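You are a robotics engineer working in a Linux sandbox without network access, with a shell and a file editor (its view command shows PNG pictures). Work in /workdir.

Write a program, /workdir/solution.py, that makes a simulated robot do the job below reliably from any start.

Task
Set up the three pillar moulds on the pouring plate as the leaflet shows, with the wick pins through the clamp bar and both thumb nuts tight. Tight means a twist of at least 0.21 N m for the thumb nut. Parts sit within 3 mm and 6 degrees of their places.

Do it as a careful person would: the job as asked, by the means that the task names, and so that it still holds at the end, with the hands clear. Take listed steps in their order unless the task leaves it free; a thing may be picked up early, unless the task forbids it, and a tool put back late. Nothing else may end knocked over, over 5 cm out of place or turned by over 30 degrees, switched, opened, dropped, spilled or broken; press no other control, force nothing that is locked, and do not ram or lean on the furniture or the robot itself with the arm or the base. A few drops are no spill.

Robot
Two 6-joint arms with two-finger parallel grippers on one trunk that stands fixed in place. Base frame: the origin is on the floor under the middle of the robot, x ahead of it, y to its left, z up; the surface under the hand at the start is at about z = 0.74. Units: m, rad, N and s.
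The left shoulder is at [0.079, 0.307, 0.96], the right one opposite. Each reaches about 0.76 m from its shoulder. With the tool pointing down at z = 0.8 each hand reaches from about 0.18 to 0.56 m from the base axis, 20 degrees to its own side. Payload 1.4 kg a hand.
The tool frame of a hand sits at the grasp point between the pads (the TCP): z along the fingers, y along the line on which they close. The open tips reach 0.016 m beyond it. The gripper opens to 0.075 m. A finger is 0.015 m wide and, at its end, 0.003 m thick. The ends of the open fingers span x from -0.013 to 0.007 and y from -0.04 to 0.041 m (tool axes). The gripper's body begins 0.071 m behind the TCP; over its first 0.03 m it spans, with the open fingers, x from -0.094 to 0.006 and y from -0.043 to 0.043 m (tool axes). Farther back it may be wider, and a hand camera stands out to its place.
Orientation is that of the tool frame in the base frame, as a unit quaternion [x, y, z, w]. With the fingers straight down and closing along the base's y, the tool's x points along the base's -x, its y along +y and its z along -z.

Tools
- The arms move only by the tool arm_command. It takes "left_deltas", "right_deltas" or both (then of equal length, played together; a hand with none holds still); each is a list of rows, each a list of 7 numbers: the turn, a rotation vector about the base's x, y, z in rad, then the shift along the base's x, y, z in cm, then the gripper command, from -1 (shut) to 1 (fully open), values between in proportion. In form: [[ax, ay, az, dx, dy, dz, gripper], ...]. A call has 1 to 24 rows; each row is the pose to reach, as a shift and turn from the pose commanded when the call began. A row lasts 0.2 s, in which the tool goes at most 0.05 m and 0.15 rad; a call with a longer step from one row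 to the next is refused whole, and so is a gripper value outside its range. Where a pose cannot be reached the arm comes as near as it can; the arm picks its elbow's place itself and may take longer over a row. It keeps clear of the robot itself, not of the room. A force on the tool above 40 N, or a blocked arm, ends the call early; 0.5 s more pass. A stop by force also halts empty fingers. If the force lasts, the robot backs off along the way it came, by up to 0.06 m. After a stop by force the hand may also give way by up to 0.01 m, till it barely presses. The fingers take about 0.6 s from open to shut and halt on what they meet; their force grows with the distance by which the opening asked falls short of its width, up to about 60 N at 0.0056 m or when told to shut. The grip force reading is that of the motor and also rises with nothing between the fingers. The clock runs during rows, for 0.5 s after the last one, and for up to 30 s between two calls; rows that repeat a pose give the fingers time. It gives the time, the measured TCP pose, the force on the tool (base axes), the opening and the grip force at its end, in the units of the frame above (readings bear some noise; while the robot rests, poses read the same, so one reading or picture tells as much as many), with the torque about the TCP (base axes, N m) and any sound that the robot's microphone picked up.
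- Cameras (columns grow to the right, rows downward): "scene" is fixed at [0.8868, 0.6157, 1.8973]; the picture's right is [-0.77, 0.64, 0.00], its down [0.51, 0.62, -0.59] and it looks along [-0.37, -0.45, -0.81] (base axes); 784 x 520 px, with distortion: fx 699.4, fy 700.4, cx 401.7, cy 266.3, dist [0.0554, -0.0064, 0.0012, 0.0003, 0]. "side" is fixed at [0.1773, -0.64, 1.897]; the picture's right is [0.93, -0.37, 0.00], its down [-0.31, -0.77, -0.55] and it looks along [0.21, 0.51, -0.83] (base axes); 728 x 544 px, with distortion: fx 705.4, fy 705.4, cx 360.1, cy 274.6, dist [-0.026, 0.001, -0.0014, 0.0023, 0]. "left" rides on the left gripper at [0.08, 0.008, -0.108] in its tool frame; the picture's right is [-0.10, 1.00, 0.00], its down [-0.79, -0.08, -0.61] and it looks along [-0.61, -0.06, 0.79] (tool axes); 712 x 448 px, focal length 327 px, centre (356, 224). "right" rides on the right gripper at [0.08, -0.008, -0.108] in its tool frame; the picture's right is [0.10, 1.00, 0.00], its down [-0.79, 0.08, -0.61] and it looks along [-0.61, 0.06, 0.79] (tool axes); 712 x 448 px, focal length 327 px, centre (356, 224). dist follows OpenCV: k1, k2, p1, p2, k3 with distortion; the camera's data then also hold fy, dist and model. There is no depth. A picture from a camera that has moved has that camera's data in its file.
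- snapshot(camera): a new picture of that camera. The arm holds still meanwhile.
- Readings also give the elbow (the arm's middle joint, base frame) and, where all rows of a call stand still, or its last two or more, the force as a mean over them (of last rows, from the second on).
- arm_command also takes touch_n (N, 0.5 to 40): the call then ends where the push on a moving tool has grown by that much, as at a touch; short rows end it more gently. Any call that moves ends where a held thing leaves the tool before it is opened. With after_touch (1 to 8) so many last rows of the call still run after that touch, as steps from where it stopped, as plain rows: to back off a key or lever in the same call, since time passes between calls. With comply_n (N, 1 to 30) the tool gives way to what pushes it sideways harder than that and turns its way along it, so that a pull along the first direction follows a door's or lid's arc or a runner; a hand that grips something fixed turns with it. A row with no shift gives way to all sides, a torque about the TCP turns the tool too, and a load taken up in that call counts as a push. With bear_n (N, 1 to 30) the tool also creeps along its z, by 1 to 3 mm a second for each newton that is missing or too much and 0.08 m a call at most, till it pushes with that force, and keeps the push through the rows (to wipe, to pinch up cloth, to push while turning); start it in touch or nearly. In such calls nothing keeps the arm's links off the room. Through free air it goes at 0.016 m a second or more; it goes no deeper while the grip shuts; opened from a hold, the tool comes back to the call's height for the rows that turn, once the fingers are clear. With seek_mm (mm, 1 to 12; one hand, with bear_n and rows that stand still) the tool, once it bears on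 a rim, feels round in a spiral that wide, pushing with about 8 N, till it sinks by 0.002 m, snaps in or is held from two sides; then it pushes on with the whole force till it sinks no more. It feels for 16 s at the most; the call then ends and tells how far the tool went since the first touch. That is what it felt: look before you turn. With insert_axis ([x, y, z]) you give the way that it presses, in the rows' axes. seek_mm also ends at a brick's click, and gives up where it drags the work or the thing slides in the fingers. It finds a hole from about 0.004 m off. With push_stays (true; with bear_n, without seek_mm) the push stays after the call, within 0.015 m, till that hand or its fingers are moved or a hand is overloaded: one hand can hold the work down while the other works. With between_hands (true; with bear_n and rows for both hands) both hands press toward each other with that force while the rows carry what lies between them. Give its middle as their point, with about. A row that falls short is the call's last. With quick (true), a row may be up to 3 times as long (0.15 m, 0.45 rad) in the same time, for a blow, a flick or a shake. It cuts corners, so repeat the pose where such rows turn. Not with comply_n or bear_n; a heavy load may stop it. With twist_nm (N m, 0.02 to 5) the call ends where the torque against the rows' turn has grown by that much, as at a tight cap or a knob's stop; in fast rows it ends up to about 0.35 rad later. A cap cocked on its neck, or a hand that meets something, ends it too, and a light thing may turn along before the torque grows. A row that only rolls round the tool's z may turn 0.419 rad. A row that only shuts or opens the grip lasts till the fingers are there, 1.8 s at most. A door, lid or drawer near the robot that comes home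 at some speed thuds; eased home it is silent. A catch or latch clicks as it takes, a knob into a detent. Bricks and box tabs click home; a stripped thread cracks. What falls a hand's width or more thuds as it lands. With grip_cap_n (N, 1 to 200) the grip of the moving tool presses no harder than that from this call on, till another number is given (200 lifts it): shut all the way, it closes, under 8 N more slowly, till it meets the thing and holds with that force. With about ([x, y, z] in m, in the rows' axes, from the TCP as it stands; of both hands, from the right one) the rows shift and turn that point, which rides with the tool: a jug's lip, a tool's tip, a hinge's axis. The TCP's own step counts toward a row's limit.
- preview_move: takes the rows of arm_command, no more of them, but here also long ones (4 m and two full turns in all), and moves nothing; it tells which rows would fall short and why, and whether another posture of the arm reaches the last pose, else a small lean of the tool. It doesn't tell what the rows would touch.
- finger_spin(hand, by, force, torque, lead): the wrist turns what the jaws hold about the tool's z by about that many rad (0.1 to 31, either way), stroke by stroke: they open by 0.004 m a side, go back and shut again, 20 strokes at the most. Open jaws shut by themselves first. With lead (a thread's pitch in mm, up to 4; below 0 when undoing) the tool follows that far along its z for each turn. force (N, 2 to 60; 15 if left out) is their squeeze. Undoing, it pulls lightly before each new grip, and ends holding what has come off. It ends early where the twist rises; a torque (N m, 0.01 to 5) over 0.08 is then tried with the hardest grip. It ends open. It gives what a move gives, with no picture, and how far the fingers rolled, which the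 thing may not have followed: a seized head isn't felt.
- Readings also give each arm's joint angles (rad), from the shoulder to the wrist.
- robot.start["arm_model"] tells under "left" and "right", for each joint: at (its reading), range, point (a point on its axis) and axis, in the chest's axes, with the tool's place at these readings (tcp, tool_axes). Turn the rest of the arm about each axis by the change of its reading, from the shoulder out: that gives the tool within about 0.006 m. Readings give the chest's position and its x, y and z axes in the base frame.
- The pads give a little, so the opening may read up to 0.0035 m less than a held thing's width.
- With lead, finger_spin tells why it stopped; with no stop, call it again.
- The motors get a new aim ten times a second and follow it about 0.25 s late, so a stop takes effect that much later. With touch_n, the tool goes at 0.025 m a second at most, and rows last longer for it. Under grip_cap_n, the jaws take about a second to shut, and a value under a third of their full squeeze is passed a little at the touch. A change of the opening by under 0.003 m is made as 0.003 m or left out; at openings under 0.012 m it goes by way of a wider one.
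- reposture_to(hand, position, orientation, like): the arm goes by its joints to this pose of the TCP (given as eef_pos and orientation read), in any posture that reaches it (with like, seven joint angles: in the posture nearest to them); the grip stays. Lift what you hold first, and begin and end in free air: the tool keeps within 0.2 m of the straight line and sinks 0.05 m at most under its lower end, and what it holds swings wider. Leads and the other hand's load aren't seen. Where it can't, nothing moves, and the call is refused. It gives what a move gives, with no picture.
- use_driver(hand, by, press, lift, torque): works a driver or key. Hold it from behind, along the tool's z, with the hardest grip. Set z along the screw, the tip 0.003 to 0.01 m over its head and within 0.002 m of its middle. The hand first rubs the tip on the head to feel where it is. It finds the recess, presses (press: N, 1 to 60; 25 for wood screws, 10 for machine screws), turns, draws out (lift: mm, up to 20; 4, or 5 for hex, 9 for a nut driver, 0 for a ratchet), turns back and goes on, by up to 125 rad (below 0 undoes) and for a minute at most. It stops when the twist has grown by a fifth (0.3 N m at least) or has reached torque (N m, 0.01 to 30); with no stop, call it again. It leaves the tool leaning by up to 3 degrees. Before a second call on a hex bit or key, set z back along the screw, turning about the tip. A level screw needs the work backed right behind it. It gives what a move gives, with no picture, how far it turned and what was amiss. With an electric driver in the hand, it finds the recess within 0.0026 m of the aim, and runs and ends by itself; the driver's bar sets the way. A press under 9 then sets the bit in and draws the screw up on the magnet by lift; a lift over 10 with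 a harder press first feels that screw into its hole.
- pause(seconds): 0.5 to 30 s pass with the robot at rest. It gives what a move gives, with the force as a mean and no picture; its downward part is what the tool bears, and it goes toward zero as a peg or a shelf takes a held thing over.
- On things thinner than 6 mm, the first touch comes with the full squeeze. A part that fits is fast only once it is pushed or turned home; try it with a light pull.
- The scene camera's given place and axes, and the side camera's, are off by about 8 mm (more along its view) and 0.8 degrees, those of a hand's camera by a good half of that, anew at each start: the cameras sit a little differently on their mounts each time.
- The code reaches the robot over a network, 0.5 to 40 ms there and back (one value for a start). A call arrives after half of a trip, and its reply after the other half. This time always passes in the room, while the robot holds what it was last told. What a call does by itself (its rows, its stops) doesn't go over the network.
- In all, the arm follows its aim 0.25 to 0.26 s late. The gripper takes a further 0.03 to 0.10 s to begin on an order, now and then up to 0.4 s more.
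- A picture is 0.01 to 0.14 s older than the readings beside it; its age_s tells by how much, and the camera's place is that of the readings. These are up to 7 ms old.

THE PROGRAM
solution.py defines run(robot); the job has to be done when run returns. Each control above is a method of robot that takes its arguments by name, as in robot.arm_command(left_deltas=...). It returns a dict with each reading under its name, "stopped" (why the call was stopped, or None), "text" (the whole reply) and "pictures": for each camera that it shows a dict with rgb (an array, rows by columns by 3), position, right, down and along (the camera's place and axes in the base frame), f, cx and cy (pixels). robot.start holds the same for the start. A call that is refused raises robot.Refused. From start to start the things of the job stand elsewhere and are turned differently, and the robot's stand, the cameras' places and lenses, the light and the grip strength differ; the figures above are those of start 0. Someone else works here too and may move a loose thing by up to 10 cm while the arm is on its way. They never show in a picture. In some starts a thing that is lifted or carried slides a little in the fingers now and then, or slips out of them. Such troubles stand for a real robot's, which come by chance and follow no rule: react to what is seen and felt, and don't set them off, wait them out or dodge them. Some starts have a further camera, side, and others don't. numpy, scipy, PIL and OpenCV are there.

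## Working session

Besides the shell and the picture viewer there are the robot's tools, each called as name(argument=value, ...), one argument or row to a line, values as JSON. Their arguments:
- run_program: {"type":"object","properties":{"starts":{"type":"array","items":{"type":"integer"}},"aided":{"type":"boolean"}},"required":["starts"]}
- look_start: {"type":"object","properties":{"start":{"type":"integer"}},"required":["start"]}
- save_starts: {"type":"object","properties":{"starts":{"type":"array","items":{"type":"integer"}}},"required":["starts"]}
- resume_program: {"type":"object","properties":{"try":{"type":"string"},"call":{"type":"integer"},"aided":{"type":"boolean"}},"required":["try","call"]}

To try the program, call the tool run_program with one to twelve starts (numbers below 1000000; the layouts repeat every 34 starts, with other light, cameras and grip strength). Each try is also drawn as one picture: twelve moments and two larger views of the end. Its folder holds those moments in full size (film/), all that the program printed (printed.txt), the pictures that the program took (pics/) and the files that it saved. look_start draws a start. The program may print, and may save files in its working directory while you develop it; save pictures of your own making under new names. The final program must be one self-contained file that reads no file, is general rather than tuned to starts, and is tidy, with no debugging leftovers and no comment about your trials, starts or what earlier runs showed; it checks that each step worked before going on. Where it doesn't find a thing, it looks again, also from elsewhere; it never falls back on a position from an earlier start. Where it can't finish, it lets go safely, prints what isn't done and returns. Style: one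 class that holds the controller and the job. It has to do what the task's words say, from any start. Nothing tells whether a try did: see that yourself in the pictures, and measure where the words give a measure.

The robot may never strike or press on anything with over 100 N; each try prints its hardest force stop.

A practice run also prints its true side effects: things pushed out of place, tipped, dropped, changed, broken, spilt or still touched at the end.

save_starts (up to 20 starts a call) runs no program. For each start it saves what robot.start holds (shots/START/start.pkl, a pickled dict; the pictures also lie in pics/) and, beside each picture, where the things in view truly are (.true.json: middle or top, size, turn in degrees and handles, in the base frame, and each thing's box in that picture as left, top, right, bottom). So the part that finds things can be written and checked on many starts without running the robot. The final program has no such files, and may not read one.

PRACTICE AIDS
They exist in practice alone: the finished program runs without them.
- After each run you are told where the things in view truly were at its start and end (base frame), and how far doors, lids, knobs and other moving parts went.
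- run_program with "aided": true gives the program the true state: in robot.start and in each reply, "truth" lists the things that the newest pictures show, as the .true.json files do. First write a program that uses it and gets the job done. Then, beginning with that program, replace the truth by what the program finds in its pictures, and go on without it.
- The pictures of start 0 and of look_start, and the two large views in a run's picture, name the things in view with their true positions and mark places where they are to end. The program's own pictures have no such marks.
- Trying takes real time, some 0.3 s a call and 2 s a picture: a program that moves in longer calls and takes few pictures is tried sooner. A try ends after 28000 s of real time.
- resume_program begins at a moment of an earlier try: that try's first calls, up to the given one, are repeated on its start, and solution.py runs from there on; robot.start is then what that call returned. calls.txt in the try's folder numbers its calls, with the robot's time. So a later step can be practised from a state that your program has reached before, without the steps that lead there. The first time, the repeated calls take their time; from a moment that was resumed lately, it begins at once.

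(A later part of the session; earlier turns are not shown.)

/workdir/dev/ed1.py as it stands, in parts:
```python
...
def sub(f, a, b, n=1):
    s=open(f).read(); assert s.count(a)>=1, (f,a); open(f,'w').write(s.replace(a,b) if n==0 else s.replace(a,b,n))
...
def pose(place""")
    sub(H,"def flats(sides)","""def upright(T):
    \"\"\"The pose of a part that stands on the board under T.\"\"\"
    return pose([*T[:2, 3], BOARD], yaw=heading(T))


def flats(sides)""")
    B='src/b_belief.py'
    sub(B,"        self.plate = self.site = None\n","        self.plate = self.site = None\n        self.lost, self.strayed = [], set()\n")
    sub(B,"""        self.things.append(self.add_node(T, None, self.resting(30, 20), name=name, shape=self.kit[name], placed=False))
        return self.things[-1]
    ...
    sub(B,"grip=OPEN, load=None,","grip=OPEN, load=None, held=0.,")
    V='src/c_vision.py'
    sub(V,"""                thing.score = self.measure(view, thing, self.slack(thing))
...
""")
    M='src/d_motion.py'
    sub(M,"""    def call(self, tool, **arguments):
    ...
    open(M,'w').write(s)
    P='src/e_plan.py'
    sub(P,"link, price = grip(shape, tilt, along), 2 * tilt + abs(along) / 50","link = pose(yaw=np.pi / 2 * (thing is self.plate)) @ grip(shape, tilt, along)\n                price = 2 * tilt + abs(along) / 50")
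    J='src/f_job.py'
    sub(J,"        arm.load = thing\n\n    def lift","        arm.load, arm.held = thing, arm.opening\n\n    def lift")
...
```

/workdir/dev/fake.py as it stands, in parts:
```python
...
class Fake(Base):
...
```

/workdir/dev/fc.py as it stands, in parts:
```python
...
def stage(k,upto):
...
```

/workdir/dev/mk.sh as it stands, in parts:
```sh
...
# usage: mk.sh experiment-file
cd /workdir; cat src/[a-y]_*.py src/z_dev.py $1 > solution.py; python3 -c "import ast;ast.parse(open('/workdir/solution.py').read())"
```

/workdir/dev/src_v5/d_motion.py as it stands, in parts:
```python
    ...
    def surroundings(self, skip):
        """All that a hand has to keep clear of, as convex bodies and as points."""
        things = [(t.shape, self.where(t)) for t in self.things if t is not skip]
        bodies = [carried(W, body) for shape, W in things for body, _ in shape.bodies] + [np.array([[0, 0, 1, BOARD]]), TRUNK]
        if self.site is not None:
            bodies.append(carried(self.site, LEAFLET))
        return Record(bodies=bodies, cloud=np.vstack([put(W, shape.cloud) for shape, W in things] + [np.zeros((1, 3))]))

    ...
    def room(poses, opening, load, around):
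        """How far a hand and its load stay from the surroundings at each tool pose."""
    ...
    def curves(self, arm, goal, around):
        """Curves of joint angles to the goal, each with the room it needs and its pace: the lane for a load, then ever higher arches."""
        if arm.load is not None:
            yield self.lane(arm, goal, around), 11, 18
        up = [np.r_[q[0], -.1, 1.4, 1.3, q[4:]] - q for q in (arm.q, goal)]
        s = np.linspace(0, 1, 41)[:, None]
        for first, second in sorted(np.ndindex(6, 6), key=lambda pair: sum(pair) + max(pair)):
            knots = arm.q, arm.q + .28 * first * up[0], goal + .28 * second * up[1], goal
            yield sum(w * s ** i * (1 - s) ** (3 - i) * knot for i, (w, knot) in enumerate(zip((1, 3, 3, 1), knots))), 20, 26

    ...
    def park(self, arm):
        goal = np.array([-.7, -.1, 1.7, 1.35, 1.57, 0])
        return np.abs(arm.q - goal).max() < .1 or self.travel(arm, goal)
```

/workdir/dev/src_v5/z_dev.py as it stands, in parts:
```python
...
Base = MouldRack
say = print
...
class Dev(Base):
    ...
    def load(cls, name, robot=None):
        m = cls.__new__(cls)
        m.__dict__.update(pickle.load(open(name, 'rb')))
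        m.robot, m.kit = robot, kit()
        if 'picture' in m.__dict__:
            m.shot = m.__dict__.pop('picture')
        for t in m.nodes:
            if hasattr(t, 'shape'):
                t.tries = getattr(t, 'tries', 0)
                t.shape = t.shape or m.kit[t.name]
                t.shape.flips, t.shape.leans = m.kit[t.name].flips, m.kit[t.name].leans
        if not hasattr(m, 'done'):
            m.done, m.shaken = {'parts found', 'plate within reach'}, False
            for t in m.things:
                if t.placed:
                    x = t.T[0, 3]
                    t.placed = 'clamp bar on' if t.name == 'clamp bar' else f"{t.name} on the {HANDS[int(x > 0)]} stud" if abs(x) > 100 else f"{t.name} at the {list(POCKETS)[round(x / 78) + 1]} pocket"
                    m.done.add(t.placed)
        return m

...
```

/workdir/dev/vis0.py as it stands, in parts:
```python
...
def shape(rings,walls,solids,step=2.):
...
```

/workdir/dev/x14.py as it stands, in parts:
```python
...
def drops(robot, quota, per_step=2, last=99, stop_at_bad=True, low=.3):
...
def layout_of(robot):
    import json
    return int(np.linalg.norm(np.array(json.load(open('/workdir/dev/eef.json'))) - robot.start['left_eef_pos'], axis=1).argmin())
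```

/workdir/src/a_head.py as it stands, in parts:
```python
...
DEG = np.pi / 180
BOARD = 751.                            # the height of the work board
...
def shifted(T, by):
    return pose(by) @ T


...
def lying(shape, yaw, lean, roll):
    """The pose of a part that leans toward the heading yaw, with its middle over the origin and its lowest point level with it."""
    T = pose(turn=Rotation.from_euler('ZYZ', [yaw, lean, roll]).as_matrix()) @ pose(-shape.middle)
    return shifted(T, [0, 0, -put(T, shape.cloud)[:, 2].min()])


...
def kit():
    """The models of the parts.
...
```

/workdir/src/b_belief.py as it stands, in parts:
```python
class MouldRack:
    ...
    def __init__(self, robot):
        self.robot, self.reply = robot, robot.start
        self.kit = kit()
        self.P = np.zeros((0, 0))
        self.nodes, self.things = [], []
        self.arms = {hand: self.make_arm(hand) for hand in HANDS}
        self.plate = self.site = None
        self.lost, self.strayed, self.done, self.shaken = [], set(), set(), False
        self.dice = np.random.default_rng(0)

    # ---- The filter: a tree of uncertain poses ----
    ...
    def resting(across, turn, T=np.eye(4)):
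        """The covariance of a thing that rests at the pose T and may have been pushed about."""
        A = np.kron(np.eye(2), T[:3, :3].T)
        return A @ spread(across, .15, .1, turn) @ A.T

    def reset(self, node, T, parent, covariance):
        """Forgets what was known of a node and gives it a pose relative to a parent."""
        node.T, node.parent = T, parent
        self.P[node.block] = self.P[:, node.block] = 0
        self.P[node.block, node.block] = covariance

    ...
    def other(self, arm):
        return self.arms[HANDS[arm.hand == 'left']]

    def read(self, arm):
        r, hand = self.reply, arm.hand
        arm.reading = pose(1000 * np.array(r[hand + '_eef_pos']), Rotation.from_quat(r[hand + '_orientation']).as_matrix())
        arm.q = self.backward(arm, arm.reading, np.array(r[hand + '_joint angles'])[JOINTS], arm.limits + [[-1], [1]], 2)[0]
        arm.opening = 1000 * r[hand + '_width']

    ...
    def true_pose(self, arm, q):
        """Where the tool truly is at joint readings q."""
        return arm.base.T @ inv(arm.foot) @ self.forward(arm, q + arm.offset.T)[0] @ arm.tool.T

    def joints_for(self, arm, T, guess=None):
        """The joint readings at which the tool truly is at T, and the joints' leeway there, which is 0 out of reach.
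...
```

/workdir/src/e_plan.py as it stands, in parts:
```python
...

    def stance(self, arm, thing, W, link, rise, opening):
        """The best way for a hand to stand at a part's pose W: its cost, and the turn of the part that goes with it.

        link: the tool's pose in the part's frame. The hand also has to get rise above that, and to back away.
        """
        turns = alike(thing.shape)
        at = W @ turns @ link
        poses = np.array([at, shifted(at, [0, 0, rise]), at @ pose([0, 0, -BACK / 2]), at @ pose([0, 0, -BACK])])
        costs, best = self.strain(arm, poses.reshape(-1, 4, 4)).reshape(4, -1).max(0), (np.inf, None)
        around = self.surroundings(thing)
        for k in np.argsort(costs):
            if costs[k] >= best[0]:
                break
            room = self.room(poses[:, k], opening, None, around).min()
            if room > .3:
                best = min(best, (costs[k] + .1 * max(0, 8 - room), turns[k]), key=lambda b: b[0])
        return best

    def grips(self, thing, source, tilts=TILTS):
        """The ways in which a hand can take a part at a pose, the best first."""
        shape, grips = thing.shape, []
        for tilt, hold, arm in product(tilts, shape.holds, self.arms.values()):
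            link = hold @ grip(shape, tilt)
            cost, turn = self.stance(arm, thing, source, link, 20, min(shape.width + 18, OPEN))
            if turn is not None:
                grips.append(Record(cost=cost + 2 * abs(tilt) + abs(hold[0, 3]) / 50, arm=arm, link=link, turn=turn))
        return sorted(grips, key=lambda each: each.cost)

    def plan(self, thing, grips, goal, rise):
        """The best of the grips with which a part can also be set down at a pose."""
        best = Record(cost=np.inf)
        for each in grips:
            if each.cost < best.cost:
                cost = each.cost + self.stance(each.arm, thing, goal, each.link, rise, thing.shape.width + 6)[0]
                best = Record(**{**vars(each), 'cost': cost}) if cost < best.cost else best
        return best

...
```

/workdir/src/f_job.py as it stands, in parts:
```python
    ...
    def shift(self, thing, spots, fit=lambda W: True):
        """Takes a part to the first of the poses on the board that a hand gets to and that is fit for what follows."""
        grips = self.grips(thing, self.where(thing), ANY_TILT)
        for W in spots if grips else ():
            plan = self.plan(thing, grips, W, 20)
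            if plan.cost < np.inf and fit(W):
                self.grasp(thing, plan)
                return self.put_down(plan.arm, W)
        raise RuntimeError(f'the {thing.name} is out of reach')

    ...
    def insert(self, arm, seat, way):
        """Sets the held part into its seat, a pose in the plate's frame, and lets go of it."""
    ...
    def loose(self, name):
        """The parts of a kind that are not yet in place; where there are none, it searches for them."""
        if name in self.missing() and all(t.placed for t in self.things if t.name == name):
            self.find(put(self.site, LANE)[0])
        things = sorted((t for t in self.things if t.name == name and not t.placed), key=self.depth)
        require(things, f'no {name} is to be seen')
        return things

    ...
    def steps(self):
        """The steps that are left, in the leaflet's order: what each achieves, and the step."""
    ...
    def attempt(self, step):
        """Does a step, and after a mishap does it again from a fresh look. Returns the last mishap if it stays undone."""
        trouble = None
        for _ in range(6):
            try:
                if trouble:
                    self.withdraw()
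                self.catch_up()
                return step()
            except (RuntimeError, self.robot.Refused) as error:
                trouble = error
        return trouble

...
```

```bash
cd /workdir; cat > dev/fd.py <<'E'
import sys; sys.argv=[0,1]; sys.path.insert(0,'/workdir/dev')
from fc import *
def case(k,name,xy,yaw):
    m=stage(k,name.split()[-1]); step=[s for w,s in m.steps() if w.startswith(name)][0]; t=m.loose(name)[0]; m.loose=lambda n:[t]
    m.reset(t,shifted(lying(t.shape,yaw*DEG,t.shape.leans[0],np.pi/2),[*xy,BOARD]),None,m.resting(1,1)); m.log=[]
    return m,t,step
def route(self,arm,goal):
    p=Base.route(self,arm,goal)
    if p is None:
        around=self.surroundings(arm.load); say('no route',arm.q.round(2),goal.round(2))
        for i,(c,_,_) in enumerate(self.curves(arm,goal,around)):
            if i in (0,1,5,12,36,35):
                r=self.room(self.true_pose(arm,c),max(arm.grip,arm.opening),arm.load,around); say(i,r[::max(1,len(r)//20)].round(),r[-1].round())
    return p
Fake.route=route
def reach(self,arm,T):
    self.park(self.other(arm)); goal,lw=self.joints_for(arm,T)
    if lw.min()<=.01: say('leeway',lw.round(2),goal.round(2))
    return Base.reach(self,arm,T)
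Fake.reach=reach
for c in [(2,'wick pin',(465,356),14),(1,'wick pin',(479,433),248),(11,'hexagon tube',(323,178),85),(33,'hexagon tube',(354,117),95),(20,'square tube',(355,-29),236)]:
    m,t,step=case(*c)
    try: step(); say(c,'ok',m.log)
    except RuntimeError as e: say(c,e,m.log)
E
python3 dev/fd.py
```

```text
no route [-0.15  0.97  1.19  1.09  1.56  0.09] [ 0.11  0.76  1.61  0.97  1.77 -1.95]
0 [  5.   5.   3.  -6. -24. -26. -19. -11.  -9.  -6.  -4.  -2.   1.   2.   2.] 2.0
1 [  5.   5.   4.   1.  -3.  -9. -18. -27. -26. -25. -26. -22. -13.  -7.  -4.  -4.  -6.  -5.  -2.   1.   2.] 2.0
5 [ 5.  5.  4.  1. -3. -8. -8. -2. -7.  0.  4.  9. 14. 20. 22. 25. 23. 16. -1. -2.  2.] 2.0
12 [ 5.  5.  4.  8. 27. 30. 32. 25. 25. 36. 44. 49. 49. 46. 37. 31. 32. 29. 16. -3.  2.] 2.0
35 [ 5. 33. 49. 74. 99. 99. 99. 99. 99. 99. 99. 99. 99. 99. 99. 99. 83. 43. 30.  7.  2.] 2.0
36 [ 5. 33. 49. 79. 99. 99. 99. 99. 99. 99. 99. 99. 99. 99. 99. 99. 99. 73. 29. 13.  2.] 2.0
(2, 'wick pin', (465, 356), 14) the wick pin cannot be put down ['wpL90']
(1, 'wick pin', (479, 433), 248) ok ['wpL-50', 'wpL20']
no route [ 0.1   0.05  2.84 -0.28  0.88 -1.55] [-0.83  0.55  2.19  0.18  0.72  1.85]
0 [20. 21. 25. 28. 18. -1. -3. -7. -2.  4. 11. -2. 18. 16. 21. 37. 38. 40. 41. 31. 21. 20.] 20.0
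1 [ 20.  19.  16.  12.   8.   6.   3.   1.  -9. -10.  -7. -11. -13. -14. -19. -17.  -2.  12.  19.  20.  20.] 20.0
5 [ 20.  20.  20.  16.  15.  13.  10.   4. -11.  -7.   1. -12. -18.  -4.  -6.   7.  23.  37.  46.  38.  20.] 20.0
12 [ 20.  20.  20.  15.  -1.   5.  -3. -20.  -3.  17.  25.  33.  36.  33.  33.  41.  45.  53.  61.  51.  20.] 20.0
35 [20.  6. -8. 38. 84. 92. 98. 99. 99. 99. 99. 99. 97. 87. 79. 74. 73. 73. 72. 62. 20.] 20.0
36 [20.  6. -6. 44. 93. 98. 99. 99. 99. 99. 99. 99. 99. 99. 99. 87. 80. 78. 75. 72. 20.] 20.0
(11, 'hexagon tube', (323, 178), 85) the hexagon tube cannot be put down ['htL-50']
no route [-0.71  0.07  1.71  1.35  1.59 -0.71] [-0.01  0.76  1.67  1.2   1.01  1.65]
0 [99. 99. 99. 99. 99. 95. 99. 94. 80. 65. 47. 28.  7.  1.  9.  6.  4. -1.  0.  2.  2.] 2.0
1 [99. 99. 99. 99. 99. 99. 99. 99. 93. 79. 68. 58. 54. 34. 18.  7. -0.  4. -5. -3.  2.] 2.0
5 [99. 99. 99. 99. 99. 99. 99. 99. 89. 75. 59. 48. 29.  6.  4. -1.  2. -3. -0.  2.  2.] 2.0
12 [99. 99. 99. 99. 99. 99. 99. 99. 96. 89. 80. 71. 65. 49. 31. 18. -1. -0. -6. -3.  2.] 2.0
35 [99. 99. 99. 99. 99. 99. 99. 99. 99. 99. 99. 99. 99. 99. 99. 99. 99. 99. 56.  6.  2.] 2.0
(33, 'hexagon tube', (354, 117), 95) the way to the hexagon tube is blocked ['htL60']
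no route [ 0.35  0.86  1.71  1.07  2.54 -0.99] [-0.35  0.2   1.98  0.64  1.44 -0.36]
0 [-1. -1. -1. -3. -7. -6. -3. -7. -0.  2.  2.  3.  5.  9. 13. 18. 18. 24. 29. 33. 34.] 34.0
1 [ -1.  -1.  -2.  -5. -10.  -8.  -8. -12.   4.  18.  22.  23.  21.  23.  29.  35.  41.  44.  45.  42.  34.] 34.0
5 [ -1. -11. -10.   5.  15.  23.  26.  29.  32.  35.  36.  43.  46.  42.  39.  37.  36.  35.  35.  35.  34.] 34.0
12 [-1. -8.  9. 32. 45. 59. 66. 80. 86. 87. 88. 90. 92. 94. 88. 80. 71. 63. 54. 44. 34.] 34.0
35 [-1.  1. 49. 88. 99. 99. 99. 99. 99. 99. 99. 99. 99. 99. 99. 99. 99. 99. 99. 81. 34.] 34.0
(20, 'square tube', (355, -29), 236) the way to the square tube is blocked ['stL-60', 'stL20']
```

```bash
cd /workdir; python3 - <<'E'
import sys; sys.path.insert(0,'dev')
from ed1 import sub
B,V,P,J,M='src/b_belief.py','src/c_vision.py','src/e_plan.py','src/f_job.py','src/d_motion.py'
s=open(M).read(); i=s.index("        up = [np.r_[q[0], -.1"); j=s.index("    def route(")
s=s[:i]+'''        ends, s = np.array([arm.q, goal]), np.linspace(0, 1, 41)[:, None]
        weights, poses = [1, 3, 3, 1] * s ** np.arange(4) * (1 - s) ** np.arange(3, -1, -1), self.true_pose(arm, ends)
        folded = np.c_[ends[:, :1], np.tile([-.1, 1.4, 1.3], (2, 1)), ends[:, 4:]]
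        raised = self.joints_for(arm, shifted(poses @ pose([0, 0, -20]), [0, 0, 60]), ends)[0]
        for up in (.28 * (folded - ends), raised - ends):
            for first, second in sorted(np.ndindex(6, 6), key=lambda pair: sum(pair) + max(pair)):
                yield np.clip(weights @ [arm.q, arm.q + first * up[0], goal + second * up[1], goal], *arm.limits), 20, 26

'''+s[j:]
open(M,'w').write(s)
sub(P,"def stance(self, arm, thing, W, link, rise, opening):","def stance(self, arm, thing, W, link, rise, opening, margin=.3):")
sub(P,"if room > .3:","if room > margin:")
sub(P,"def plan(self, thing, grips, goal, rise):","def plan(self, thing, grips, goal, rise, margin=.3):")
sub(P,"rise, thing.shape.width + 6)[0]","rise, thing.shape.width + 6, margin)[0]")
sub(J,"plan = self.plan(thing, grips, W, 20)","plan = self.plan(thing, grips, W, 20, 1 if thing.shape.tips < 10 else 4)")
E
sed -i 's/(0,1,5,12,36,35)/(0,1,12,36,50,72)/' dev/fd.py; python3 dev/fd.py
```

```text
(2, 'wick pin', (465, 356), 14) the wick pin is out of reach []
(1, 'wick pin', (479, 433), 248) ok ['wpL-50', 'wpL20']
(11, 'hexagon tube', (323, 178), 85) ok ['htL-50', 'htL0']
no route [-0.71  0.07  1.71  1.35  1.59 -0.71] [-0.01  0.76  1.67  1.2   1.01  1.65]
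0 [99. 99. 99. 99. 99. 95. 99. 94. 80. 65. 47. 28.  7.  1.  9.  6.  4. -1.  0.  2.  2.] 2.0
1 [99. 99. 99. 99. 99. 99. 99. 99. 93. 79. 68. 58. 54. 34. 18.  7. -0.  4. -5. -3.  2.] 2.0
12 [99. 99. 99. 99. 99. 99. 99. 99. 96. 89. 80. 71. 65. 49. 31. 18. -1. -0. -6. -3.  2.] 2.0
36 [99. 99. 99. 99. 99. 95. 99. 94. 80. 65. 47. 28.  7.  1.  9.  6.  4. -1.  0.  2.  2.] 2.0
50 [99. 99. 99. 99. 99. 99. 99. 99. 99. 99. 99. 99. 99. 99. 91. 67. 36. 16. 12. -2.  2.] 2.0
(33, 'hexagon tube', (354, 117), 95) the way to the hexagon tube is blocked ['htL60']
(20, 'square tube', (355, -29), 236) ok ['stL-60', 'stL20']
```

```bash
cd /workdir; python3 - <<'E'
import sys; sys.path.insert(0,'dev')
from ed1 import sub
B,V,P,J,M='src/b_belief.py','src/c_vision.py','src/e_plan.py','src/f_job.py','src/d_motion.py'
sub(P,"""            room = self.room(poses[:, k], opening, None, around).min()
            if room > margin:
                best = min(best, (costs[k] + .1 * max(0, 8 - room), turns[k]), key=lambda b: b[0])
""","""            room = self.room(poses[:, k], opening, None, around)
            if room[0] > .3 and room[1:].min() > margin:
                best = min(best, (costs[k] + .1 * max(0, 8 - room.min()), turns[k]), key=lambda b: b[0])
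""")
sub(P,"The hand also has to get rise above that, and to back away.","The hand also has to get rise above that and to back away, with a margin.")
sub(J,"plan = self.plan(thing, grips, W, 20, 1 if thing.shape.tips < 10 else 4)","plan = self.plan(thing, grips, W, 20, 8)")
E
python3 dev/fd.py | grep -v "^[0-9]"; (timeout 480 python3 dev/fc.py 3 40 > /tmp/a1 2>&1 &) ; timeout 480 python3 dev/fc.py 4 40 > /tmp/a2 2>&1; cat /tmp/a1 /tmp/a2 | grep -c OK; cat /tmp/a1 /tmp/a2 | grep  "<<\|Error" | cut -c1-130; cat /tmp/a1 /tmp/a2 | wc -l
```

```text
(2, 'wick pin', (465, 356), 14) ok ['wpL90', 'wpL-50', 'wpL10']
(1, 'wick pin', (479, 433), 248) ok ['wpL-50', 'wpL20']
(11, 'hexagon tube', (323, 178), 85) ok ['htL-50', 'htL0']
no route [-0.71  0.07  1.71  1.35  1.59 -0.71] [-0.01  0.76  1.67  1.2   1.01  1.65]
(33, 'hexagon tube', (354, 117), 95) the way to the hexagon tube is blocked ['htL60']
no route [ 0.35  0.86  1.71  1.07  2.54 -0.99] [-0.35  0.2   1.98  0.64  1.44 -0.36]
(20, 'square tube', (355, -29), 236) the way to the square tube is blocked ['stL-60', 'stL20']
67
14 wick pin [-222.  -73.] [494. 265.] yaw 58 cpu 5 FAIL <<the wick pin is out of reach>> <<the wick pin is out of reach>> <<the wi
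6 wick pin [-253. -116.] [442. 402.] yaw 37 cpu 6 FAIL <<the wick pin is out of reach>> <<the wick pin is out of reach>> <<the wic
6 hexagon tube [275. -25.] [ 518. -129.] yaw 22 cpu 4 FAIL <<the hexagon tube is out of reach>> <<the hexagon tube is out of reach
29 wick pin [-131.  -53.] [361. 324.] yaw 266 cpu 7 FAIL <<the wick pin is out of reach>> <<the wick pin is out of reach>> <<the w
1 square tube [197. -53.] [505. -17.] yaw 159 cpu 9 OK stL-60 stL20 <<the way to the square tube is blocked>>
20 wick pin [-292.  -82.] [392. 434.] yaw 280 cpu 8 FAIL wpL60 <<the way to the wick pin is blocked>> wpL60
6 square tube [260. -57.] [ 486. -114.] yaw 183 cpu 7 OK stL-60 stL20 <<the way to the square tube is blocked>>
6 wick pin [-165.  -33.] [522. 311.] yaw 145 cpu 5 FAIL <<the wick pin is out of reach>> <<the wick pin is out of reach>> <<the wi
73
```

```bash
cd /workdir; python3 - <<'E'
import sys; sys.path.insert(0,'dev')
from ed1 import sub
B,V,P,J,M='src/b_belief.py','src/c_vision.py','src/e_plan.py','src/f_job.py','src/d_motion.py'
sub(B,"        self.dice = np.random.default_rng(0)\n","        self.dice, self.mishaps = np.random.default_rng(0), 0\n")
sub(P,"""                grips.append(Record(cost=cost + 2 * abs(tilt) + abs(hold[0, 3]) / 50, arm=arm, link=link, turn=turn))
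""","""                cost += 2 * abs(tilt) + abs(hold[0, 3]) / 50 + self.dice.uniform(0, max(self.mishaps - 1, 0))
                grips.append(Record(cost=cost, arm=arm, link=link, turn=turn))
""")
sub(P,"the best first.\"\"\"","the best first; after repeated mishaps, in a shuffled order.\"\"\"")
sub(J,"        for _ in range(6):\n            try:\n                if trouble:","        for self.mishaps in range(7):\n            try:\n                if trouble:")
sub('src/z_dev.py',"        m.robot, m.kit = robot, kit()\n","        m.robot, m.kit, m.mishaps = robot, kit(), 0\n")
E
cp dev/x14.py dev/x16.py; cat >> dev/x16.py <<'E'


def run(robot):
    k = layout_of(robot)
    quota, last = [({'seal': 2, 'pin': 3}, 7), ({'pin': 2, 'tube': 2}, 10), ({'tube': 4}, 10)][k % 3]
    say(k, quota)
    drops(robot, quota, 1, last, False, .6)
E
python3 dev/fake.py 6 | cut -c1-250; dev/mk.sh dev/x16.py; df -h /workdir | tail -1; du -sh runs
```

```text
6 [551. 145.] pull 60 calls 346 t 698.4 cpu 42 cbL0 ppL0 rsL0 hsL0 ssL20 wpL0 wpL10 wpL30 htL10 stL30 rtL50 cbL0 ccL30 ccR30 tnL50 tnR30 ~L10/150 ~L30/120 ~L10/150 ~L30/120 ~L10/150
/dev/vda        252G   11G   71G  13% /
8.5G	runs
```

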